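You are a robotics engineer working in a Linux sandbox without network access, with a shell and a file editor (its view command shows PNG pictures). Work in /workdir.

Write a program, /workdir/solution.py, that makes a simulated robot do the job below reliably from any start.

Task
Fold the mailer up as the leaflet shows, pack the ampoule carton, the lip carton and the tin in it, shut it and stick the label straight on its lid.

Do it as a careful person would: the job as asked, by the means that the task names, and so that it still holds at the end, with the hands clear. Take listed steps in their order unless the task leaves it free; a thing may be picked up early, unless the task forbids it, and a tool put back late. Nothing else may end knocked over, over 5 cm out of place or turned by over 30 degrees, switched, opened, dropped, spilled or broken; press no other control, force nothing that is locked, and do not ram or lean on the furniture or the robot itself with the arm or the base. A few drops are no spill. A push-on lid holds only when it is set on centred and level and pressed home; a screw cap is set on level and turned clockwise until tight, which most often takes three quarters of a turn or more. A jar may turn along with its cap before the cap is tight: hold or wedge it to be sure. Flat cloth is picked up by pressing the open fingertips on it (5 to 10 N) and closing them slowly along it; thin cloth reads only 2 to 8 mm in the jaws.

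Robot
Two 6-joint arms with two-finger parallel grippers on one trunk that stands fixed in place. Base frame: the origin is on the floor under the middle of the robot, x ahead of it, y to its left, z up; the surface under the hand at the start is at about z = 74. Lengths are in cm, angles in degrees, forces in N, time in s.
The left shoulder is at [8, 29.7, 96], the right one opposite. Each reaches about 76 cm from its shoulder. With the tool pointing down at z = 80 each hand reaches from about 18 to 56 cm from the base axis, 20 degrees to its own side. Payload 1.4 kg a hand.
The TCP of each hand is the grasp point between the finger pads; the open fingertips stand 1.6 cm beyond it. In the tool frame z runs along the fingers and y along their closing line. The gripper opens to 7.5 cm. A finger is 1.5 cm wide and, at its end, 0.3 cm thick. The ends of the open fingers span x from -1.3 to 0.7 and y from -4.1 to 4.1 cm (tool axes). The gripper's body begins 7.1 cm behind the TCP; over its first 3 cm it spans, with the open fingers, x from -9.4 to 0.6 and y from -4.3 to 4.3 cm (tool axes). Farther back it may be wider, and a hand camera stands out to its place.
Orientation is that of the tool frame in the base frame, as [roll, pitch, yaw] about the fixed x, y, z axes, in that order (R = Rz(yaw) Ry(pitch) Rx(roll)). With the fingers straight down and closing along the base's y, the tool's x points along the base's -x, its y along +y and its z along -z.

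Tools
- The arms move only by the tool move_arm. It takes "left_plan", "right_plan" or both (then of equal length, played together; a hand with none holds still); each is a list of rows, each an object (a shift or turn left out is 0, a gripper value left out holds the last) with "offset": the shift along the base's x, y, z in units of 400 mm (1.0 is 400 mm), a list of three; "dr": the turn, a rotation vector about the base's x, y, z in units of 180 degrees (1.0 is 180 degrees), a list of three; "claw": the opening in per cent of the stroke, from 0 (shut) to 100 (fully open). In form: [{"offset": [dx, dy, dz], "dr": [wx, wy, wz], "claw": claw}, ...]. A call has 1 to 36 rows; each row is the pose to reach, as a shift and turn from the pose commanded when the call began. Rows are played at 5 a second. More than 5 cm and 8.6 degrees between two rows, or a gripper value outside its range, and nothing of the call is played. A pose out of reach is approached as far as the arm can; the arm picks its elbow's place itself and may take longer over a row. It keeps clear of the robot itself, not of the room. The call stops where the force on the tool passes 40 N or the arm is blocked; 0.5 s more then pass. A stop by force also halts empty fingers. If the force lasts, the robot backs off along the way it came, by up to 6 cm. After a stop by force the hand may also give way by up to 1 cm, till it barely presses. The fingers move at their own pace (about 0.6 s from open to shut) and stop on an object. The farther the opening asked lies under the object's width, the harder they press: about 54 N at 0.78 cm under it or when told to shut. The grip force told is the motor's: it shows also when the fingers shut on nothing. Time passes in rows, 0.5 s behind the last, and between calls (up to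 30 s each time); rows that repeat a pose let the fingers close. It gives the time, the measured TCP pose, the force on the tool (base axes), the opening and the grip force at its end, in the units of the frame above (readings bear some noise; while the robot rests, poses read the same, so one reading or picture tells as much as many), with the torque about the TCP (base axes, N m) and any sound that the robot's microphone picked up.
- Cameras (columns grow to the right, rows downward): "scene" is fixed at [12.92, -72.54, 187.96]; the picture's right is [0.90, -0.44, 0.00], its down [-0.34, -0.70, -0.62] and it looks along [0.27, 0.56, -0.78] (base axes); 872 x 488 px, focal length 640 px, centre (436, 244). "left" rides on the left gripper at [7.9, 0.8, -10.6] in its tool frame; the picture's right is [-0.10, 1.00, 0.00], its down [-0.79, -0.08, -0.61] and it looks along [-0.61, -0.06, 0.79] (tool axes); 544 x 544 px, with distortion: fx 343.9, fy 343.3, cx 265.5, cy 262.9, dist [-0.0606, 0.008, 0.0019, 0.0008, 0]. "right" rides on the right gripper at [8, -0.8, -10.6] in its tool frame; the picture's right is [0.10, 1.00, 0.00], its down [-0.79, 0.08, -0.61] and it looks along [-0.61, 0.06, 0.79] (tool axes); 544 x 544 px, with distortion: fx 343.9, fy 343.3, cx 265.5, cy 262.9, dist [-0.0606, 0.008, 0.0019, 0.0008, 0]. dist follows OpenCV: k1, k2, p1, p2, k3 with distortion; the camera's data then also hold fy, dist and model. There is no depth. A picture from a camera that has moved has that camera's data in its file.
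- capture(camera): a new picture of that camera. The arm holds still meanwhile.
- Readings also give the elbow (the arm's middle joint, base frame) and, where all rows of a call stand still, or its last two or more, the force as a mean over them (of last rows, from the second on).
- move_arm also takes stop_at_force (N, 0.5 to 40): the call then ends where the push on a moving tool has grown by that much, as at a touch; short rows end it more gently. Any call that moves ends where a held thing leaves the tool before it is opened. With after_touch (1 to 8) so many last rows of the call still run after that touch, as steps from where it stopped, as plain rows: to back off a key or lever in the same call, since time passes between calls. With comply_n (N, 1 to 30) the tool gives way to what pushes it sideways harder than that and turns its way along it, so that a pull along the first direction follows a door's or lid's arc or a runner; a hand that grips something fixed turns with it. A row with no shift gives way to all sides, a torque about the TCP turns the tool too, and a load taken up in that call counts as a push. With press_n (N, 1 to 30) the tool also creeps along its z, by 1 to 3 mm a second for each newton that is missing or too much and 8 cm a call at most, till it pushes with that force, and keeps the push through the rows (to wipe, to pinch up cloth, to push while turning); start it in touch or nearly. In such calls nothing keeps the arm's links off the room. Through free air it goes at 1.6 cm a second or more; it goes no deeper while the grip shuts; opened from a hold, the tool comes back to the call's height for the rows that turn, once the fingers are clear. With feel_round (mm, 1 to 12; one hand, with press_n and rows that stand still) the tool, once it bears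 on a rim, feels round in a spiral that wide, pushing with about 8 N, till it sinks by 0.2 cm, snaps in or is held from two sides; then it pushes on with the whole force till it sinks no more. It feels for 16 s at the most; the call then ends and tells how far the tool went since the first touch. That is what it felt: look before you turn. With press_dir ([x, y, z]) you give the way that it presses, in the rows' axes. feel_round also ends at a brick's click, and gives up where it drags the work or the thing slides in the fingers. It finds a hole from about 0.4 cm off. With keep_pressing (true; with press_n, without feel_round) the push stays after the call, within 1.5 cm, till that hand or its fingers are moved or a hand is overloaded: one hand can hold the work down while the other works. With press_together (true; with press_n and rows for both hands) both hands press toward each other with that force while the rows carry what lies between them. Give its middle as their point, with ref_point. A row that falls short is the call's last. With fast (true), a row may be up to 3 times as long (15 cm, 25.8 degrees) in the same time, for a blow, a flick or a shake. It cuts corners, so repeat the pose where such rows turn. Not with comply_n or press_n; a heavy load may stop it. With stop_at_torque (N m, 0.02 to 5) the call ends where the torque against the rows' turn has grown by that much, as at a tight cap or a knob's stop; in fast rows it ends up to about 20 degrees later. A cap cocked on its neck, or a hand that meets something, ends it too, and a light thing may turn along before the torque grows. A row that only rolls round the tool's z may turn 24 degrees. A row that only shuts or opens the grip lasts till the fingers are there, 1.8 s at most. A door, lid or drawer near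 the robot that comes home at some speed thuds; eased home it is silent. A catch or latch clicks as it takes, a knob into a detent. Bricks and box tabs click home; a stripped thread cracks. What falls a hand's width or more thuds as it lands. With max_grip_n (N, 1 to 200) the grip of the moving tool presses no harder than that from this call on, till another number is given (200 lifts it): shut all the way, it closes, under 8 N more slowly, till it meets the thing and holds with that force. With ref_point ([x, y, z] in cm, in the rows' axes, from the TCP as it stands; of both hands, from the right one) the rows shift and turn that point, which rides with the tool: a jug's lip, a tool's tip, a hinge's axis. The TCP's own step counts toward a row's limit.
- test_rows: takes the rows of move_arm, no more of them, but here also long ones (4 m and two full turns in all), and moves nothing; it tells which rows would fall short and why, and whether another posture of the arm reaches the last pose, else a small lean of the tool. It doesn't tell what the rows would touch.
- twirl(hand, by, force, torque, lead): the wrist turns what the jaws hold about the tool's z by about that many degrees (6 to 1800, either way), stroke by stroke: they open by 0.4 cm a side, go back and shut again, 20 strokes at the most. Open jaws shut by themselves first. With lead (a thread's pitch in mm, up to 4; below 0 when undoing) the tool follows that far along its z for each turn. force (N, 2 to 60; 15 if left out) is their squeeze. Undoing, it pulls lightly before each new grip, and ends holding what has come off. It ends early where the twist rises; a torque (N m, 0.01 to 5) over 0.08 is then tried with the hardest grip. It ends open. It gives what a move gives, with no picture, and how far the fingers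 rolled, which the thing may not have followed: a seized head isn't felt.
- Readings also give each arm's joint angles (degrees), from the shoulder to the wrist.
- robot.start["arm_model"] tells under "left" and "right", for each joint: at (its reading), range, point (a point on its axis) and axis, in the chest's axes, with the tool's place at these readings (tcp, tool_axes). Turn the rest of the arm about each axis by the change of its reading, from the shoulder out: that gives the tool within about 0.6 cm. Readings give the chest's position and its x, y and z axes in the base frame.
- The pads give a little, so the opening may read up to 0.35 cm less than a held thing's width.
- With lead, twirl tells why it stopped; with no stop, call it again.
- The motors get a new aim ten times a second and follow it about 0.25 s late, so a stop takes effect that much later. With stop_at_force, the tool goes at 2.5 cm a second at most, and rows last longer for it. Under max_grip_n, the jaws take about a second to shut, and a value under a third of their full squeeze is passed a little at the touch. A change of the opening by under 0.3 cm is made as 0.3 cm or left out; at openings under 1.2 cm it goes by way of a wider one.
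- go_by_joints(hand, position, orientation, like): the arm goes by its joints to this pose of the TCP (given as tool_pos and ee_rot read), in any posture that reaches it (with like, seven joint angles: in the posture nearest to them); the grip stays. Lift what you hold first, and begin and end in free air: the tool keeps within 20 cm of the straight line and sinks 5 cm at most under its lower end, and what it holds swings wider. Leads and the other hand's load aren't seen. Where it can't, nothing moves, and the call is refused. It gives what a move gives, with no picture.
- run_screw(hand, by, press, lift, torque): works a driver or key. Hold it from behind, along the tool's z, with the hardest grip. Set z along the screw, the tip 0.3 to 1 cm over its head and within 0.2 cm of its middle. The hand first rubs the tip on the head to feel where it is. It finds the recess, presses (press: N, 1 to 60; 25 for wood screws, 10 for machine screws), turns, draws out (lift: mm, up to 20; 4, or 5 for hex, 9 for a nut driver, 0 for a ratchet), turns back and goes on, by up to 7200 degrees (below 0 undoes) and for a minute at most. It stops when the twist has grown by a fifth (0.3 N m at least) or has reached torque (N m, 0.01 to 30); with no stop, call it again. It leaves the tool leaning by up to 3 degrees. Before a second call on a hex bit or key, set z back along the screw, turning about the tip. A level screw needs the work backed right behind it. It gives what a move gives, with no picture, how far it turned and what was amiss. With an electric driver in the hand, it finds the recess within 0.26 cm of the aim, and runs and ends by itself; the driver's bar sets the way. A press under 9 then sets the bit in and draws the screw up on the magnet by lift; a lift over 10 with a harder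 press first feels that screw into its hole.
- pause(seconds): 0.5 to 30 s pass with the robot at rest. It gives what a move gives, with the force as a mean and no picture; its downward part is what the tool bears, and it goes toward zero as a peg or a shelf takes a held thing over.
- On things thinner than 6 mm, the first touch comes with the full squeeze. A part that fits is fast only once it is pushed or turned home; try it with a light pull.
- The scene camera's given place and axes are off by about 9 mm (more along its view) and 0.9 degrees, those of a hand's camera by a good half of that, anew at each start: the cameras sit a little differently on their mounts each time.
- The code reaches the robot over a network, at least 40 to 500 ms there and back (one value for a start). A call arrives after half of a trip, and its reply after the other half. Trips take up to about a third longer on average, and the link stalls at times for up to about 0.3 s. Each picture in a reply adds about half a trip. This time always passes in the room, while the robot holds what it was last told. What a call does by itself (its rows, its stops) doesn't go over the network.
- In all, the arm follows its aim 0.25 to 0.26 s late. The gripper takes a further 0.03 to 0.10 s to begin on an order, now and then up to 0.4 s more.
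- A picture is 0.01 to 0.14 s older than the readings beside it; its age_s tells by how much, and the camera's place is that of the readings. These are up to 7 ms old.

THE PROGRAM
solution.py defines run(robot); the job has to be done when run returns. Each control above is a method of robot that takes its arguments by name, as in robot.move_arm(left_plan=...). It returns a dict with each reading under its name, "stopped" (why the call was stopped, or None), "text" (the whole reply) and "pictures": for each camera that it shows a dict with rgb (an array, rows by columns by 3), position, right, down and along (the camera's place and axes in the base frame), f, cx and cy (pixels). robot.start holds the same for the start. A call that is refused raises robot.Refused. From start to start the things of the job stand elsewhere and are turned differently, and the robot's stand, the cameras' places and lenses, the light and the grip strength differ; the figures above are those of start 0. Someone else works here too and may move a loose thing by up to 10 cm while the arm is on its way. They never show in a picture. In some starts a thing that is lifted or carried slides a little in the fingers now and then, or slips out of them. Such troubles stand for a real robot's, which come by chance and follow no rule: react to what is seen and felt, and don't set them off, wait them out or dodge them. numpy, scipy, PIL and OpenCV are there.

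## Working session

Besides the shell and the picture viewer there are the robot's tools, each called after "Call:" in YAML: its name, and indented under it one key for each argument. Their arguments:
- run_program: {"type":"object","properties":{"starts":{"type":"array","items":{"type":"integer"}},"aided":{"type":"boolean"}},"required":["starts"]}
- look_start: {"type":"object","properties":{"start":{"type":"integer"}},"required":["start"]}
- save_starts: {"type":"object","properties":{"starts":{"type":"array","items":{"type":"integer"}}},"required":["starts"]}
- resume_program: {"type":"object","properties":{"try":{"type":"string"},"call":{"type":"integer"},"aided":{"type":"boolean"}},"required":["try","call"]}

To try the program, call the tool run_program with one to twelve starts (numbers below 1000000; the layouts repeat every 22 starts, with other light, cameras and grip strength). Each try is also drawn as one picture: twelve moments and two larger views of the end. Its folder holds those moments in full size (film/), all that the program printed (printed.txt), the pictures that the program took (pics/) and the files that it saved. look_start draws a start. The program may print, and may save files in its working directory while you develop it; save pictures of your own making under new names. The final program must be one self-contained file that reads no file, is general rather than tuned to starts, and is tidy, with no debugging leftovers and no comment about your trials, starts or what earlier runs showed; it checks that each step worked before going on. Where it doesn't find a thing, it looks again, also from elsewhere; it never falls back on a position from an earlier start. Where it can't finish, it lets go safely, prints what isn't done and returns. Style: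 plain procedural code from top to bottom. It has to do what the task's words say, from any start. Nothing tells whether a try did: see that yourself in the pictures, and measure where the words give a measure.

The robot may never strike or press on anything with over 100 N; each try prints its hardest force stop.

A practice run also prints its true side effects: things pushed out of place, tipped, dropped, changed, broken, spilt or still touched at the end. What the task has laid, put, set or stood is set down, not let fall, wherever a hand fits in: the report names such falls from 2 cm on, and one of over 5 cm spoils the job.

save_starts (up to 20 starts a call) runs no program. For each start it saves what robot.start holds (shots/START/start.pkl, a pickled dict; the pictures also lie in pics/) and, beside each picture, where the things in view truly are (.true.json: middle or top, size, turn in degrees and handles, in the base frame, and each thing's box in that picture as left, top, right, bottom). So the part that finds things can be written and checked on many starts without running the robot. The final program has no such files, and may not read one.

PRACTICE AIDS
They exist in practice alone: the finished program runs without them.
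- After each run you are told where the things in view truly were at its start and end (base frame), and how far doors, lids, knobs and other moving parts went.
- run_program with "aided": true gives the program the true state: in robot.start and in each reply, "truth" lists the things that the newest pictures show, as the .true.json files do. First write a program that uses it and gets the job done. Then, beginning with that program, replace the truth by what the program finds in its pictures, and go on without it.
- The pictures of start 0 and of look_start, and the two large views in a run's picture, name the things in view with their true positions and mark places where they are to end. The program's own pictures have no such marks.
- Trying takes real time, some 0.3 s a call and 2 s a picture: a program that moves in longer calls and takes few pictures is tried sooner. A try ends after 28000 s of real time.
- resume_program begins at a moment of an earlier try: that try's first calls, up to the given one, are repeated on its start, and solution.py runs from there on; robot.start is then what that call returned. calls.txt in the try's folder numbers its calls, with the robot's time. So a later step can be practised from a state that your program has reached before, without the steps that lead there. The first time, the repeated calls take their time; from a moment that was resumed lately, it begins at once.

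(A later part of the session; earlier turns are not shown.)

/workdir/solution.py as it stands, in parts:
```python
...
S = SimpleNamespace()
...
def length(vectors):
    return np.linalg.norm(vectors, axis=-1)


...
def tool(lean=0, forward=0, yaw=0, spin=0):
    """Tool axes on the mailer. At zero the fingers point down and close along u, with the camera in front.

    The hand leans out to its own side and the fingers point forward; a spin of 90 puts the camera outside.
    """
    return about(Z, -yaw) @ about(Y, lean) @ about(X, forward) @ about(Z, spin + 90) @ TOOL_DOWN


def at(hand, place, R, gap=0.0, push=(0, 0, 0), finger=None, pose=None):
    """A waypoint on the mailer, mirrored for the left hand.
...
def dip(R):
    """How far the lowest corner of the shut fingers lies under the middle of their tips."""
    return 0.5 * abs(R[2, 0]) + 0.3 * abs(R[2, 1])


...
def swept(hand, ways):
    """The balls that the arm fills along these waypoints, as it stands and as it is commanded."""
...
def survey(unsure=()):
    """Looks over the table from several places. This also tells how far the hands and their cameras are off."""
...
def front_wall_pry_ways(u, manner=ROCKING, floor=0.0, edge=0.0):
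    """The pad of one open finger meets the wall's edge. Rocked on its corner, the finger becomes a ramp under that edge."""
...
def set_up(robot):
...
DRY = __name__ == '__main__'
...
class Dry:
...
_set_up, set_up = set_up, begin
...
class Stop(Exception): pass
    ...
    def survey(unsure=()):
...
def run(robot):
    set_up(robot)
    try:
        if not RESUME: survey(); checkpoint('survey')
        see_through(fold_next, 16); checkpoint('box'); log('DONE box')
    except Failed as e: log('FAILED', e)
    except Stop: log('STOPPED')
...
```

```bash
cd /workdir; for s in 6 10 11; do echo "=== $s"; grep -nE "^==|PRINT|TEXT|BAD|choose|TRAVEL" runs/071_start$s/log.txt | sed -E 's/the commanded pose is now the measured one//; s/the force on the tool passed its limit/force/; s/\(the readings are from after the stop\);//; s/out of reach, approached as far as the arm can//' | cut -c1-190 | head -42; done
```

```text
=== 6
26:== survey t=33.8
27:== 020_fold_front_wall t=33.8
60:  choose hold_down l {'place': (7.5, 4.7), 'lean': 48, 'forward': -10, 'turn': (0, 45)} cost 9.4 margin 14 q3 36 strain 16 room 1.4 (1.4s) 
80:   fit r BAD sh 0.24 st 0.06 n312 cam 0.0 0.0 M 42.4 -18.6 -83 (d -0.8 -0.3 -5.9) fw:51/26 lfe:-37/1 rfe:0/0
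81:PRINT Trying again, as the mailer is not as expected.
82:   TEXT stopped in row 4 (left hand): the arm was blocked (hand on something outside);  [] [4.9, -3.3, 0.7] [0.2, 0.4, 0.2]
110:   fit l BAD sh 0.47 st 0.25 n453 cam 0.1 0.3 M 44.1 -18.0 -77 (d 1.0 0.3 0.2) fw:29/26 lfe:2/1 rfe:1/0
113:== 081_fold_front_wall t=149.5
114:  choose hold_down l {'place': (7.5, 4.7), 'lean': 40, 'forward': -10, 'turn': (0, 45)} cost 4.4 margin 20 q3 42 strain 16 room 1.6 (2.0s) 
118:   TEXT stopped in row 10 (left hand): the arm was blocked (hand on something outside);  [] [5.2, -2.4, 1.1] [0.0, 0.6, 0.4]
120:PRINT Trying again, as a hand was stopped on its way.
148:   fit l BAD sh 0.45 st 0.24 n470 cam 0.1 0.3 M 44.1 -18.0 -77 (d 1.0 0.4 0.2) fw:29/26 lfe:2/1 rfe:1/0
151:== 110_fold_front_wall t=219.4
152:  choose fold_front_wall r {'u': -1.5, 'lean': 28, 'forward': 18} cost 7.5 margin 17 q3 136 strain 11 room 0.2 (0.0s) cloud 0.2 ball 39 row 4/24 at [ -2. -12.   2.] table 5.0 beam 5.4
153:  choose hold_down l {'place': (7.5, 4.7), 'lean': 40, 'forward': -10, 'turn': (0, 45)} cost 4.2 margin 21 q3 43 strain 16 room 1.6 (1.8s) 
157:   TEXT stopped in row 10 (left hand): the arm was blocked (hand on something outside);  [] [6.5, -3.1, 0.0] [-0.1, 0.1, -0.1]
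159:PRINT Trying again, as a hand was stopped on its way.
185:   fit l BAD sh 0.37 st 0.24 n527 cam 0.1 0.3 M 43.9 -18.1 -77 (d 0.8 0.3 0.2) fw:29/26 lfe:1/1 rfe:1/0
190:== 139_fold_front_wall t=288.7
191:  choose hold_down l {'place': (7.5, 4.7), 'lean': 40, 'forward': -10, 'turn': (0, 45)} cost 4.2 margin 21 q3 43 strain 16 room 1.5 (1.6s) 
199:   TEXT stopped in row 20 (right hand): force at 41 N   [] [3.3, -1.1, 1.2] [-3.4, -0.4, 4.6]
200:   TEXT stopped in row 9 (left hand): the arm was blocked (hand on something outside);  [] [5.9, -1.9, 0.6] [-1.9, -0.6, 4.1]
202:PRINT Trying again, as a hand was stopped on its way.
232:   fit l BAD sh 0.49 st 0.21 n470 cam 0.1 0.3 M 45.4 -17.5 -76 (d 0.8 0.4 -0.3) fw:88/88 lfe:-39/-38 rfe:-37/-38
234:== 173_slide_box_right t=367.6
246:== 185_fold_front_ear_right t=394.3
269:   fit r BAD sh 0.09 st 0.76 n815 cam 0.0 0.0 M 36.6 -10.3 -93 (d 3.9 -2.8 -4.1) fw:87/133 rfe:94/-8
270:PRINT Trying again, as the mailer is not as expected.
303:== 233_slide_box_right t=473.3
315:== 245_fold_front_ear_right t=495.8
338:   fit r BAD sh 0.08 st 0.77 n823 cam 0.0 0.0 M 37.4 -11.2 -96 (d 4.8 -2.9 -6.7) fw:90/133 rfe:-0/-7
339:PRINT Trying again, as the mailer is not as expected.
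371:== 292_slide_box_right t=574.6
383:== 304_fold_front_ear_right t=597.8
390:   fit r BAD sh 0.03 st 0.35 n700 cam 0.0 0.0 M 36.5 -11.4 -88 (d 3.8 -0.9 4.4) fw:88/131
391:PRINT Trying again, as the mailer is not as expected.
422:== 335_slide_box_right t=656.0
434:== 347_fold_front_ear_right t=678.7
441:   fit r BAD sh 0.01 st 0.91 n646 cam 0.0 0.0 M 37.8 -11.0 -89 (d 7.1 -3.1 3.1) fw:88/136
442:PRINT Trying again, as the mailer is not as expected.
473:== 378_slide_box_right t=737.4
485:== 390_fold_front_ear_right t=759.6
=== 10
13:== survey t=16.8
14:== 012_fold_front_wall t=16.8
31:  choose drag r {'lean': -3, 'forward': 12, 'yaw': 70} cost 12.7 margin 6 q3 106 strain 11 room 0.1 (0.7s) cloud 0.1 ball 45 row 19/21 at [-7. 29.  8.] table 8.5 beam 0.4 arm 16.7
48:  choose drag r {'lean': -3, 'forward': 12, 'yaw': 70} cost 25.4 margin 10 q3 76 strain 11 room -0.3 (0.8s) cloud 0.1 ball 45 row 19/21 at [-16.  25.   8.] table 8.5 beam -0.3 arm 14.8
55:   TEXT  ["right hand : row 4 (row 4: the arm would meet the robot's body; short by 0.4 cm and 1.0 degrees)"] [-1.6, 0.3, 7.8] [-0.1, -1.6, 7.8]
58:PRINT Trying again, as a hand was stopped on its way.
77:== 055_fold_front_wall t=91.8
78:  choose drag r {'lean': -3, 'forward': 5, 'yaw': 70} cost 39.4 margin 15 q3 75 strain 11 room -0.7 (1.1s) cloud -0.3 ball 45 row 20/21 at [-17.  25.   8.] table 8.5 beam 0.1 arm 13.4
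93:   fit l BAD sh 0.24 st 0.37 n585 cam 0.0 0.0 M 47.6 13.8 360 (d 14.8 6.7 176.6)
94:   fit r BAD sh 0.02 st 1.21 n257 cam 0.0 0.0 M 34.2 -16.1 330 (d 1.4 -23.2 147.4)
113:   fit l BAD sh 0.07 st 0.08 n536 cam 0.0 0.0 M 36.3 7.3 -144 (d 0.5 1.1 8.6)
114:   fit r BAD sh 0.08 st 0.35 n350 cam 0.0 0.0 M 36.8 6.5 -140 (d 1.0 0.3 12.7)
135:  choose drag r {'lean': -3, 'forward': 20, 'yaw': 70} cost 10.4 margin 2 q3 89 strain 11 room 0.4 (1.0s) cloud 0.4 ball 45 row 19/21 at [12. 26.  8.] table 7.3 beam 5.8 arm 2.8
160:   TEXT stopped in row 6 (left hand): force at 40 N   [] [0.7, -1.2, -0.6] [3.6, 1.6, -0.6]
169:  choose fold_front_wall r {'u': 2.1, 'lean': 20, 'forward': 3} cost 20.9 margin 37 q3 121 strain 10 room -0.2 (0.1s) cloud 9.6 ball 38 row 13/26 at [22.  2.  8.] table 6.7 beam 0.6
170:  choose hold_down l {'place': (3.9, 4.7), 'lean': 48, 'forward': -10, 'turn': (0, 45)} cost 18.4 margin 38 q3 77 strain 15 room -0.0 (2.5s) cloud 5.1 ball 38 row 4/8 at [-15.  -6.   5.]
182:   TEXT stopped in row 2 (left hand): force at 40 N   [] [1.7, 0.1, 1.2] [-0.5, -1.0, 1.0]
189:   TEXT  ['right hand : row 4 (row 4: the arm would meet the other arm; short by 0.9 cm and 2.0 degrees)'] [1.6, 1.7, 25.1] [-15.0, -3.2, 4.7]
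191:PRINT Trying again, as a hand was stopped on its way.
194:   TEXT  ['right hand : row 1 (row 1: the arm would meet the other arm; short by 2.1 cm and 1.0 degrees)'] [3.2, 1.3, 24.4] [-11.9, -3.6, 5.8]
211:== 148_fold_front_wall t=270.5
228:  choose fold_front_wall r {'u': 6.9, 'lean': 28, 'forward': 3} cost 20.1 margin 21 q3 132 strain 13 room -0.1 (0.1s) cloud 10.4 ball 38 row 13/26 at [24.  5.  8.] table 5.0 beam 2.3
229:  choose hold_down l {'place': (-0.8999999999999999, 4.7), 'lean': 48, 'forward': -20, 'turn': (0, 45)} cost 34.0 margin 24 q3 52 strain 15 room -0.5 (2.1s) cloud 7.1 ball 38 row 4/8 at 
246:   TEXT stopped in row 21 (right hand): force at 44 N   [] [1.2, -0.9, 1.1] [-0.6, 0.0, 2.8]
251:== 177_slide_box_right t=340.7
265:== 191_fold_front_ear_right t=358.9
266:  choose fold_front_ear r {'lean': 12, 'forward': 0} cost 53.7 margin 41 q3 113 strain 2 room -1.1 (0.0s) cloud 12.3 ball 43 row 20/24 at [19. 10.  8.] table 11.1 beam 1.3
267:  choose hold_front_wall l {'u': 6.2, 'lean': 35} cost 26.3 margin 45 q3 122 strain 8 room -0.3 (0.0s) cloud 1.2 ball 41 row 3/6 at [-10.  -6.   7.] table 8.1 beam 9.6 arm 3.1
268:  TRAVEL right arrive room 0.3 margin 45 cloud 2.9 ball 39 row 4/5 at [12. -8.  7.] table 17.5 beam 2.7 arm 17.1
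295:== 217_fold_front_ear_left t=395.3
322:== 242_lift_side_flap_left t=428.2
342:== 259_lift_side_flap_left t=459.7
355:== 271_lift_side_flap_left t=479.5
368:== 283_lift_side_flap_left t=499.3
381:== 295_lift_side_flap_left t=519.1
394:== 307_lift_side_flap_left t=539.6
407:== 319_fold_back_ear_left t=559.4
427:== 336_fold_back_ear_right t=590.3
428:  choose crease r {'R': 0} cost 22.3 margin 36 q3 88 strain 14 room -0.2 (0.0s) cloud -0.2 ball 44 row 4/14 at [18. 10.  6.] table 8.6 beam 14.9
429:  choose crease r {'R': 1, 'leans': (25, 35)} cost 28.2 margin 56 q3 113 strain 3 room -0.4 (0.2s) cloud -0.4 ball 27 row 2/21 at [23.  9.  8.] table 5.9 beam 12.5
465:PRINT Trying again, as the right back ear did not come off the table.
483:== 379_slide_box_left t=660.0
=== 11
13:== survey t=16.6
14:== 012_fold_front_wall t=16.6
79:  choose hold_down l {'place': (3.9, 4.7), 'lean': 48, 'forward': -10, 'turn': (0, 45)} cost 25.9 margin 38 q3 68 strain 16 room -0.3 (2.4s) cloud 5.1 ball 38 row 4/8 at [-15.  -6.   5.] 
88:   TEXT  ['right hand : row 4 (row 4: the arm would meet the other arm; short by 0.3 cm and 1.0 degrees)'] [6.3, -1.5, 19.9] [-12.7, -5.3, 5.1]
90:PRINT Trying again, as a hand was stopped on its way.
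93:   TEXT  ['right hand : row 1 (row 1: the arm would meet the other arm; short by 2.1 cm and 1.0 degrees)'] [7.0, -1.7, 19.9] [-9.6, -3.9, 6.5]
111:== 079_fold_front_wall t=137.1
128:  choose hold_down l {'place': (3.9, 4.7), 'lean': 48, 'forward': -20, 'turn': (0, 45)} cost 19.6 margin 28 q3 56 strain 15 room -0.1 (2.6s) cloud 7.8 ball 38 row 4/8 at [-15.  -6.   5.]
150:== 108_slide_box_right t=204.4
162:== 120_fold_front_ear_right t=219.9
163:  choose fold_front_ear r {'lean': 12, 'forward': 0} cost 3.9 margin 32 q3 122 strain 2 room 0.5 (0.0s) cloud 10.7 ball 38 row 20/24 at [24.  7.  8.] table 11.1 beam 2.1
164:  choose hold_front_wall l {'u': 6.2, 'lean': 35} cost 3.8 margin 50 q3 117 strain 11 room 0.7 (0.0s) cloud 1.2 ball 49 row 3/6 at [-10.  -6.   7.] table 8.1 beam 8.6 arm 3.3
192:== 146_fold_front_ear_right t=255.1
193:  choose fold_front_ear r {'lean': 12, 'forward': 0} cost 30.5 margin 32 q3 122 strain 2 room -0.5 (0.0s) cloud 10.7 ball 38 row 20/24 at [24.  7.  8.] table 11.1 beam 1.1
194:  choose hold_front_wall l {'u': 6.2, 'lean': 35} cost 3.5 margin 49 q3 118 strain 12 room 0.8 (0.1s) cloud 1.2 ball 49 row 3/6 at [-10.  -6.   7.] table 8.1 beam 8.3 arm 3.4
221:== 171_fold_front_ear_left t=285.8
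248:== 196_lift_side_flap_left t=316.4
257:   TEXT stopped in row 5 (right hand): force at 40 N   [] [-0.2, 0.3, -0.4] [0.2, 0.9, 0.8]
265:   TEXT stopped in row 7 (left hand): force at 40 N   [] [4.3, 0.1, -1.6] [0.1, -0.3, 0.9]
270:== 215_lift_side_flap_left t=350.4
284:== 228_fold_back_ear_left t=370.5
294:   TEXT stopped in row 7 (left hand): force at 40 N   [] [0.6, -1.7, 0.1] [2.5, 0.6, 1.1]
314:== 253_fold_back_ear_right t=410.9
315:  choose crease r {'R': 2} cost 4.8 margin 58 q3 108 strain 12 room 0.5 (0.0s) cloud 0.5 ball 46 row 5/14 at [20.  9.  8.] table 6.7 beam 12.5
316:  choose crease r {'R': 5, 'leans': (25, 35)} cost 27.1 margin 56 q3 117 strain 3 room -0.4 (0.2s) cloud -0.4 ball 53 row 2/21 at [20. 10.  8.] table 6.1 beam 13.5
333:   TEXT stopped in row 4 (right hand): force at 40 N   [] [-1.8, 1.2, 2.7] [-1.0, 0.7, 0.1]
338:== 272_fold_back_ear_right t=444.3
339:  choose crease r {'R': 2} cost 4.3 margin 58 q3 108 strain 12 room 0.6 (0.1s) cloud 0.6 ball 46 row 5/14 at [20.  9.  8.] table 6.7 beam 12.6
340:  choose crease r {'R': 8, 'leans': (25, 35)} cost 25.0 margin 57 q3 115 strain 3 room -0.3 (0.2s) cloud -0.3 ball 45 row 1/21 at [22.  9.  8.] table 6.5 beam 14.5
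350:   TEXT stopped in row 5 (right hand): force at 40 N   [] [-0.1, 0.1, 0.9] [0.2, 2.3, -4.6]
351:   TEXT stopped in row 6 (right hand): force at 40 N   [] [-0.8, 0.8, 3.0] [-0.8, 0.5, 0.1]
356:== 287_fold_back_ear_right t=470.9
357:  choose crease r {'R': 2} cost 4.6 margin 58 q3 108 strain 12 room 0.5 (0.1s) cloud 0.5 ball 46 row 5/14 at [20.  9.  8.] table 6.7 beam 12.5
358:  choose crease r {'R': 5, 'leans': (25, 35)} cost 25.6 margin 56 q3 117 strain 3 room -0.3 (0.2s) cloud -0.3 ball 27 row 2/21 at [23.  7.  8.] table 6.1 beam 13.5
368:   TEXT stopped in row 4 (right hand): force at 40 N   [] [-2.0, 2.4, 3.3] [0.1, -0.9, 2.2]
369:   TEXT stopped in row 7 (right hand): force at 42 N   [] [-5.2, 4.7, 2.4] [-3.9, -1.3, 3.4]
374:== 302_fold_back_ear_right t=497.6
375:  choose crease r {'R': 2} cost 4.7 margin 58 q3 108 strain 12 room 0.5 (0.0s) cloud 0.5 ball 46 row 5/14 at [20.  9.  8.] table 6.7 beam 12.5
376:  choose crease r {'R': 5, 'leans': (25, 35)} cost 25.2 margin 56 q3 117 strain 3 room -0.3 (0.2s) cloud -0.3 ball 42 row 0/21 at [20.  9.  8.] table 6.1 beam 13.4
387:   TEXT stopped in row 5 (right hand): force at 40 N   [] [-3.4, 2.2, 2.9] [0.5, 1.4, 0.4]
388:   TEXT stopped in row 8 (right hand): force at 42 N   [] [-2.3, 1.5, 1.9] [-1.1, 0.0, -0.1]
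393:== 318_fold_back_ear_right t=525.0
```

```bash
cd /workdir; cat > /tmp/t2.py <<'E'
import sys; sys.argv=['x','20']
src=open('/workdir/solution.py').read().split('if DRY:\n    run(')[0]
exec(src)
P=builtins.print
set_up(Dry(20)); survey()
S.places={}; S.clutter=np.zeros((0,3))
def holder(place,lean,forward,turn,push=(0,-4,-22)):
    R=tool(lean,forward,*turn); return [at('left',(*place,0.2+dip(R)),R,push=push)]
def closest(a,b):
    best=(99,)
    for i,ca in enumerate(a.centres):
        for j,cb in enumerate(b.centres):
            d=length(ca[:,None]-cb[None])-a.radii[:,None]-b.radii[None]
            k=np.unravel_index(d.argmin(),d.shape)
            if d.min()<best[0]: best=(d.min(),i>=a.real,j>=b.real,k,ca[k[0]].round(),cb[k[1]].round(),a.radii[k[0]],b.radii[k[1]])
    return best
for M,u in (((38,0,-90),2.4),((38,-7,-90),-4),((38,-7,-90),4),((38,-7,-90),7),((38,6,-90),7),((38,6,-90),-4)):
    S.mailer=np.array(M,float)
    w=front_wall_pry_ways(u); pr=swept('right',w.push+w.rock)
    for post in ((48,-10,(0,45)),(30,10,(0,0)),(30,-20,(0,45))):
        h=swept('left',holder((-u+1.5,4.7),*post))
        P(M,u,post,'strain %.0f q3 %.0f'%(h.strain,h.q[:,2].min()),closest(h,pr))
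E
python3 /tmp/t2.py | sed 's/np.float64//g; s/np.int64//g; s/array//g' | cut -c1-200
```

```text
(38, 0, -90) 2.4 (48, -10, (0, 45)) strain 15 q3 78 ((2.2523495941370895), True, True, ((8), (14)), ([41., 13., 97.]), ([35.,  8., 95.]), (3.2), (2.2))
(38, 0, -90) 2.4 (30, 10, (0, 0)) strain 20 q3 97 ((-3.445414666771629), False, False, ((38), (25)), ([32.,  5., 84.]), ([32.,  5., 85.]), (2.2), (1.6))
(38, 0, -90) 2.4 (30, -20, (0, 45)) strain 11 q3 29 ((-1.7283059283821074), True, True, ((4), (21)), ([ 35.,  13., 101.]), ([33.,  9., 96.]), (5.5), (2.6))
(38, -7, -90) -4 (48, -10, (0, 45)) strain 15 q3 77 ((2.212758532540512), True, True, ((8), (14)), ([41., 13., 97.]), ([35.,  8., 95.]), (3.2), (2.2))
(38, -7, -90) -4 (30, 10, (0, 0)) strain 20 q3 96 ((-3.4454146667716232), False, False, ((38), (25)), ([32.,  4., 84.]), ([32.,  4., 85.]), (2.2), (1.6))
(38, -7, -90) -4 (30, -20, (0, 45)) strain 11 q3 25 ((-2.1298500044893394), True, True, ((4), (21)), ([ 35.,  13., 100.]), ([33.,  8., 96.]), (5.5), (2.6))
(38, -7, -90) 4 (48, -10, (0, 45)) strain 17 q3 63 ((2.4233240818349433), True, True, ((8), (19)), ([39.,  7., 95.]), ([34.,  0., 93.]), (3.2), (2.8))
(38, -7, -90) 4 (30, 10, (0, 0)) strain 21 q3 81 ((-3.445414666771628), False, False, ((38), (25)), ([32., -4., 84.]), ([32., -4., 85.]), (2.2), (1.6))
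(38, -7, -90) 4 (30, -20, (0, 45)) strain 10 q3 -14 ((0.39256763434069475), False, True, ((28), (14)), ([39., -3., 96.]), ([36., -1., 96.]), (1.6), (2.2))
(38, -7, -90) 7 (48, -10, (0, 45)) strain 18 q3 55 ((2.6541778763371724), True, True, ((8), (19)), ([39.,  5., 94.]), ([34., -3., 94.]), (3.2), (2.8))
(38, -7, -90) 7 (30, 10, (0, 0)) strain 22 q3 73 ((-3.4454146667716063), False, False, ((38), (25)), ([32., -7., 84.]), ([32., -7., 85.]), (2.2), (1.6))
(38, -7, -90) 7 (30, -20, (0, 45)) strain 10 q3 -28 ((-2.7658406414456804), False, True, ((49), (19)), ([35., -3., 94.]), ([34., -3., 94.]), (0.7), (2.8))
(38, 6, -90) 7 (48, -10, (0, 45)) strain 15 q3 80 ((2.3789205892197725), True, True, ((8), (14)), ([41., 14., 98.]), ([35., 10., 95.]), (3.2), (2.2))
(38, 6, -90) 7 (30, 10, (0, 0)) strain 19 q3 99 ((-3.4454146667716112), False, False, ((38), (25)), ([32.,  6., 84.]), ([32.,  6., 85.]), (2.2), (1.6))
(38, 6, -90) 7 (30, -20, (0, 45)) strain 11 q3 37 ((-1.2793931364364792), True, True, ((3), (21)), ([31., 16., 98.]), ([33., 10., 96.]), (5.5), (2.6))
(38, 6, -90) -4 (48, -10, (0, 45)) strain 15 q3 85 ((3.6673637066169302), True, False, ((1), (11)), ([ 25.,  26., 105.]), ([ 26.,  15., 100.]), (4.2), (4.6))
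(38, 6, -90) -4 (30, 10, (0, 0)) strain 16 q3 109 ((-3.4454146667716135), False, False, ((38), (25)), ([32., 17., 84.]), ([32., 17., 85.]), (2.2), (1.6))
(38, 6, -90) -4 (30, -20, (0, 45)) strain 13 q3 60 ((-0.6757343571850285), True, False, ((3), (11)), ([ 32.,  22., 104.]), ([ 27.,  15., 100.]), (5.5), (4.6))
```

```bash
cd /workdir && ls && wc -l src/*.py dev/*
```

```text
dev
old
pics
runs
shots
solution.py
src
start0
v
   302 src/10_arm.py
   248 src/20_mailer.py
   250 src/30_vision.py
   232 src/35_look.py
   388 src/40_fold.py
   146 src/45_walls.py
    73 src/50_pack.py
   102 src/55_lid.py
    80 src/60_label.py
    80 src/70_run.py
   146 dev/aid.py
    24 dev/all.py
    34 dev/base.py
     7 dev/box.py
    26 dev/coll.py
    19 dev/coll0.py
    27 dev/e2.py
    56 dev/e3.py
    32 dev/e_lift.py
     9 dev/ed.py
    74 dev/exp.py
    38 dev/kin.py
    11 dev/lay.py
     3 dev/lg
    16 dev/mk
    12 dev/p1.py
    15 dev/p2.py
    12 dev/p3.py
    15 dev/p4.py
    36 dev/probe2.py
     1 dev/probes.py
    44 dev/pry.py
     9 dev/s1.py
    14 dev/sheet.py
    13 dev/t1.py
     6 dev/t10.py
    24 dev/t11.py
    29 dev/t2.py
    17 dev/t3.py
    21 dev/t4.py
    33 dev/t5.py
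    48 dev/t6.py
     8 dev/t7.py
    26 dev/t8.py
    16 dev/t9.py
     6 dev/truthlook.py
    43 dev/vis.py
  2871 total
```

```bash
cd /workdir && cat src/10_arm.py
```

```text
"""Folds the mailer, packs the three goods in it, shuts it and sticks the label on its lid.

Lengths are in cm, angles in degrees and forces in N. Places on the mailer are given as
(u, v, z): u along the floor to the right, v toward the lid, z above the table. A hand's
strokes are written as for the right hand, and mirrored in u for the left.
"""
import re
from collections import namedtuple
from itertools import product
from types import SimpleNamespace

import cv2
import numpy as np
from scipy.optimize import least_squares
from scipy.spatial import cKDTree
from scipy.spatial.transform import Rotation

HANDS = ('left', 'right')
OTHER = {'left': 'right', 'right': 'left'}
OUTWARD = {'left': -1, 'right': 1}
TABLE = 74.0
X, Y, Z = np.eye(3)
S = SimpleNamespace()


class Failed(Exception):
    """A step that could not be done."""


# ---------------------------------------------------------------- geometry

def about(axis, degrees):
    return Rotation.from_rotvec(np.multiply.outer(degrees, axis), degrees=True).as_matrix()


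def turn_between(a, b):
    """The rotation vector, in degrees, that takes orientation a to b."""
    return Rotation.from_matrix(b @ np.swapaxes(a, -1, -2)).as_rotvec(degrees=True)


def turned(vector):
    return Rotation.from_rotvec(vector, degrees=True).as_matrix()


def cos_sin(degrees):
    return np.cos(np.radians(degrees)), np.sin(np.radians(degrees))


def wrap(degrees, period=360):
    return (degrees + period / 2) % period - period / 2


def length(vectors):
    return np.linalg.norm(vectors, axis=-1)


# ---------------------------------------------------------------- the arms

LIMITS = np.array([[-148, 173], [-88, 118], [22, 175], [-88, 88], [2, 178], [-118, 118]], float)
STIFFNESS = np.array([80, 80, 80, 10, 10, 10.0])
JOINT_FRICTION = np.array([0.3, 0.9, 0.55, 0.45, 0.4, 0.4])
TOOL_DOWN = np.diag([-1.0, 1.0, -1.0])
FINGERTIP = 1.6
WRIST_TO_TIP = np.array([4.4, 0, 16.63 + FINGERTIP])
FULL_GAP = 7.5
BEAM, SHOULDER_RADIUS = (16.3, 88.7), 6.5


def row_of_balls(link, first, last, radius, count):
    return [(link, *centre, radius) for centre in np.linspace(first, last, count)]


# Link (upper arm, forearm, wrist, hand), centre in that link's frame and radius.
ARM_BALLS = np.array(
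    row_of_balls(0, (0, 0, 13), (0, 0, 26.4), 4.2, 3)
    + row_of_balls(1, (0, 0, 0), (2.3, 0, 6), 5.5, 2)
    + row_of_balls(1, (4, 0, 7), (21, 0, 5), 3.2, 6)
    + row_of_balls(1, (24.6, 0, 6), (24.6, 0, 6), 4.6, 1)
    + row_of_balls(1, (26.5, -4, 6), (26.5, 4, 6), 1.6, 2)
    + row_of_balls(2, (8, -2, 1), (8, -2, 1), 2.2, 1)
    + row_of_balls(2, (0.4, 0, 6), (4.5, 0, 2.6), 2.9, 3)
    + row_of_balls(2, (5, 0, 0), (7.2, 0, -1.2), 2.8, 2)
    + row_of_balls(2, (7.5, 0, 1), (7.5, 0, 2.4), 2.6, 2)
    + row_of_balls(3, (-4.4, 0, -19.6), (-4.4, 0, -13.6), 3.0, 3)
    + row_of_balls(3, (-8, -2.9, -10.2), (-0.8, -2.9, -10.2), 1.6, 4)
    + row_of_balls(3, (-8, 2.9, -10.2), (-0.8, 2.9, -10.2), 1.6, 4)
    + row_of_balls(3, (-8, 0, -10.2), (-0.8, 0, -10.2), 1.6, 2)
    + row_of_balls(3, (1, 0, -13.1), (6, 0, -13.1), 1.2, 3)
    + row_of_balls(3, (8.5, 0, -13), (8.5, 0, -13), 2.2, 1))
# A finger and its link as balls: centre from the fingertip, and radius.
FINGER_BALLS = np.array([(0, 0.15, -0.5, 0.5), (-0.4, 0.3, -2, 0.7), (0, 0.5, -4, 0.7), (-2.3, 0.5, -4, 0.7),
                         (-0.2, 0.8, -6.6, 0.9), (-2.2, 0.8, -6.6, 0.9), (-4.2, 0.8, -6.6, 0.9), (-4.2, 3.1, -8, 0.8)])

NO_LOAD = np.zeros((0, 4))
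# An arm's error: the offsets of its six joints, and a shift and a turn of the fingertips in the base frame.
NO_ERROR = np.zeros(12)

# A waypoint: the middle between the fingertips, the tool's axes, the push and the opening.
Way = namedtuple('Way', 'p R push gap')


def shoulder(hand):
    return np.array([6, -30.0 * OUTWARD[hand], 96])


def joints_for(hand, p, R):
    """Joint angles for stacks of fingertip poses; an elbow angle of zero marks those out of reach."""
    side = -OUTWARD[hand]
    wrist = p - R @ WRIST_TO_TIP - shoulder(hand)
    azimuth = np.degrees(np.arctan2(wrist[:, 1], wrist[:, 0]))
    pitch, roll, spin = Rotation.from_matrix(about(Z, -azimuth) @ R @ TOOL_DOWN).as_euler('YXZ', degrees=True).T
    out = length(wrist[:, :2]) - 2 + 7.4 * cos_sin(pitch)[1]
    up = wrist[:, 2] + 7.4 * cos_sin(pitch)[0]
    upper, fore = 26.4, np.hypot(24.5, 6)
    cosine = (out ** 2 + up ** 2 - upper ** 2 - fore ** 2) / (2 * upper * fore)
    bend = np.arccos(np.clip(cosine, -1, 1))
    second = np.degrees(np.arctan2(out, up) - np.arctan2(fore * np.sin(bend), upper + fore * np.cos(bend)))
    third = np.degrees(bend + np.arctan2(6, 24.5)) - 100 * np.maximum(cosine - 1, 0)
    return np.column_stack([-side * azimuth, second, third, pitch - second - third + 180, 90 + side * roll, side * spin])


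def link_frames(hand, q, error):
    """Origins and axes of the upper arm, the forearm, the wrist and the fingertips."""
    side, q = -OUTWARD[hand], q + error[:6]
    swing = about(Z, -side * q[:, 0])
    upper = swing @ about(Y, q[:, 1])
    fore = upper @ about(Y, q[:, 2] - 90)
    wrist = fore @ about(Y, q[:, 3] - 90)
    tool = wrist @ about(X, side * (q[:, 4] - 90)) @ about(Z, side * q[:, 5]) @ TOOL_DOWN
    root = shoulder(hand) + error[6:9] + swing @ [2, 0, 0]
    elbow = root + upper @ [0, 0, 26.4]
    joint = elbow + fore @ [24.5, 0, 6] + wrist @ [0, 0, -7.4]
    return np.stack([root, elbow, joint, joint + tool @ WRIST_TO_TIP], 1), np.stack([upper, fore, wrist, turned(error[9:]) @ tool], 1)


def tip_poses(hand, q, error=NO_ERROR):
    origins, axes = link_frames(hand, q, error)
    return origins[:, 3], axes[:, 3]


def joints_of(hand, ways, error=NO_ERROR):
    return joints_for(hand, np.array([w.p for w in ways]) - error[6:9], turned(-error[9:]) @ np.array([w.R for w in ways])) - error[:6]


def as_true(hand, way):
    """Where the fingertips truly are when they read like this."""
    p, R = tip_poses(hand, joints_of(hand, [way]), S.error[hand])
    return way._replace(p=p[0], R=R[0])


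def as_read(hand, way):
    p, R = tip_poses(hand, joints_of(hand, [way], S.error[hand]))
    return way._replace(p=p[0], R=R[0])


def yielding(hand, q):
    """By how many degrees each joint gives way to one newton at the fingertips, along each axis."""
    here = tip_poses(hand, q)[0]
    levers = np.stack([tip_poses(hand, q + nudge)[0] - here for nudge in 0.01 * np.eye(6)], 1) / np.radians(0.01) / 100
    return np.degrees(levers / STIFFNESS[:, None])


def loaded_joints(hand, ways):
    """The joint angles of the waypoints, and those to command so that the soft joints give their push."""
    q, push = joints_of(hand, ways, S.error[hand]), np.array([w.push for w in ways])
    return q, (q + np.einsum('njk,nk->nj', yielding(hand, q), push) if push.any() else q)


def limit_margin(q):
    return min((q - LIMITS[:, 0]).min(), (LIMITS[:, 1] - q).min())


def arm_balls(hand, q, gaps, error):
    """Centres (row, ball, xyz) and radii of the balls that fill the arm, then its fingers, then what they hold."""
    origins, axes = link_frames(hand, q, error)
    link = ARM_BALLS[:, 0].astype(int)
    centres = [origins[:, link] + np.einsum('nbij,bj->nbi', axes[:, link], ARM_BALLS[:, 1:4])]
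    for side in (-1, 1):
        local = (FINGER_BALLS[:, :3] + np.multiply.outer(gaps, Y / 2)[:, None]) * (1, side, 1)
        centres.append(origins[:, 3:] + np.einsum('nij,nbj->nbi', axes[:, 3], local))
    load = S.load[hand]
    centres.append(origins[:, 3:] + np.einsum('nij,bj->nbi', axes[:, 3], load[:, :3]))
    return np.concatenate(centres, 1), np.r_[ARM_BALLS[:, 4], FINGER_BALLS[:, 3], FINGER_BALLS[:, 3], load[:, 3]]


def between(a, b, share):
    return Way(a.p + share * (b.p - a.p), turned(share * turn_between(a.R, b.R)) @ a.R,
               a.push + share * (b.push - a.push), a.gap + share * (b.gap - a.gap))


def steps_between(a, b, cm, degrees):
    return max(1, int(np.ceil(max(length(b.p - a.p) / cm, length(turn_between(a.R, b.R)) / degrees,
                                  length(b.push - a.push) / 8, abs(b.gap - a.gap) / (1.2 * cm)))))


def filled(plans, cm, degrees):
    """The hands' waypoints with steps between them, in equal number for each hand."""
    dense = {hand: [ways[0]] for hand, ways in plans.items()}
    for k in range(1, len(next(iter(plans.values())))):
        count = max(steps_between(ways[k - 1], ways[k], cm, degrees) for ways in plans.values())
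        for hand, ways in plans.items():
            dense[hand] += [between(ways[k - 1], ways[k], (i + 1) / count) for i in range(count)]
    return dense


# ---------------------------------------------------------------- moving

def reading(hand):
    """The fingertips' pose as the robot reads it."""
    R = Rotation.from_euler('xyz', S.reply[hand + '_ee_rot'], degrees=True).as_matrix()
    return Way(S.reply[hand + '_tool_pos'] + FINGERTIP * R[:, 2], R, np.zeros(3), S.reply[hand + '_finger_gap'])


def felt(hand):
    """The push of the fingertips, from how far the joints lag behind their command."""
    now, sent = joints_of(hand, [reading(hand), S.sent[hand]])
    return np.linalg.lstsq(yielding(hand, now[None])[0], sent - now - S.lead[hand] * JOINT_FRICTION)[0]


def start_from_reading(hand, gap):
    S.sent[hand] = reading(hand)._replace(gap=gap)
    S.aim[hand], S.lead[hand] = as_true(hand, S.sent[hand]), np.zeros(6)


def commands(hand, ways):
    """Poses to command for these waypoints, ahead of them by the load and by the joints' friction."""
    q = loaded_joints(hand, ways)[1]
    if limit_margin(q[1:]) < -3:
        raise Failed(f'the {hand} hand cannot reach a place')
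    leads = [S.lead[hand]]
    for step in np.diff(q, axis=0):
        leads.append(np.clip(leads[-1] + step / 0.25, -1, 1))
    S.lead[hand] = leads[-1]
    q = np.clip(q + np.array(leads) * JOINT_FRICTION, LIMITS[:, 0] + 0.5, LIMITS[:, 1] - 0.5)
    poses = [Way(p, R, np.zeros(3), w.gap) for p, R, w in zip(*tip_poses(hand, q), ways)]
    return [S.sent[hand]] + poses[1:]


def row_for(origin, way):
    shift = way.p - origin.p - FINGERTIP * (way.R[:, 2] - origin.R[:, 2])
    return {'offset': (shift / 40).tolist(), 'dr': (turn_between(origin.R, way.R) / 180).tolist(),
            'claw': float(np.clip(100 * way.gap / FULL_GAP, 0, 100))}


def move(plans, cm=3.5, degrees=7, settle=1, carrying=False, **options):
    """Takes the hands through their waypoints together. Tells whether they got there.

    Card that slides off a finger, or a jolt, also stops a call; unless a thing is being carried, the hands then go on.
    """
    dense = filled({hand: [S.aim[hand], *ways] for hand, ways in plans.items()}, cm, degrees)
    rows = {hand: commands(hand, ways) for hand, ways in dense.items()}
    rows = {hand: ways + ways[-1:] * settle for hand, ways in rows.items()}
    patience = 0 if carrying else 8
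    while True:
        rows = filled({hand: [S.sent[hand], *ways[1:]] for hand, ways in rows.items()}, 4.6, 8.3)
        S.reply = S.robot.move_arm(**{hand + '_plan': [row_for(ways[0], w) for w in ways[1:37]]
                                      for hand, ways in rows.items()}, **options)
        stopped, fell_short = S.reply['stopped'] or '', 'out of reach' in S.reply['text']
        S.clicks += S.reply['text'].count('click')
        if stopped or fell_short:
            S.wariness += 0.8 * fell_short
            held, aims, leads = dict(S.sent), dict(S.aim), dict(S.lead)
            for hand in HANDS if stopped else plans:
                start_from_reading(hand, S.sent[hand].gap)
            patience -= 1 if 'left the tool' in stopped else 3 if 'force' in stopped else 9
            row = re.search(r'row (\d+)', stopped)
            if patience < 0 or fell_short or not row:
                return False
            S.aim, S.lead = aims, leads
            rows = {hand: ways[:1] + ways[max(int(row[1]) - 1, 1):] for hand, ways in rows.items()}
            rows = {hand: rows.get(hand, [held[hand]] * len(rows[next(iter(rows))])) for hand in HANDS}
            continue
        rows = {hand: ways[min(36, len(ways) - 1):] for hand, ways in rows.items()}
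        S.sent.update({hand: ways[0] for hand, ways in rows.items()})
        if len(rows[next(iter(rows))]) == 1:
            S.aim.update({hand: ways[-1] for hand, ways in plans.items()})
            return True


def together(plans, cm=1.2, **options):
    if not move(plans, cm, **options):
        raise Failed('a hand was stopped on its way')


def stroke(hand, ways, cm=1.2, **options):
    together({hand: ways}, cm, **options)


def grip(hand, gap, force=200, wait=0):
    stroke(hand, [S.aim[hand]._replace(gap=gap)], cm=FULL_GAP, settle=1 + round(5 * wait), max_grip_n=force)


def true_up(hand):
    """In free air a hand rests where it is sent. If it does not, a row was cut short, and the command is put right."""
    p, R = tip_poses(hand, joints_of(hand, [reading(hand)]) + S.lead[hand] * JOINT_FRICTION)
    if length(p[0] - S.sent[hand].p) > 0.6 or length(turn_between(R[0], S.sent[hand].R)) > 2.5:
        S.sent[hand] = S.sent[hand]._replace(p=p[0], R=R[0])
        stroke(hand, [S.aim[hand]])


def shifted(way, shift):
    return way._replace(p=way.p + shift, push=np.zeros(3))
```

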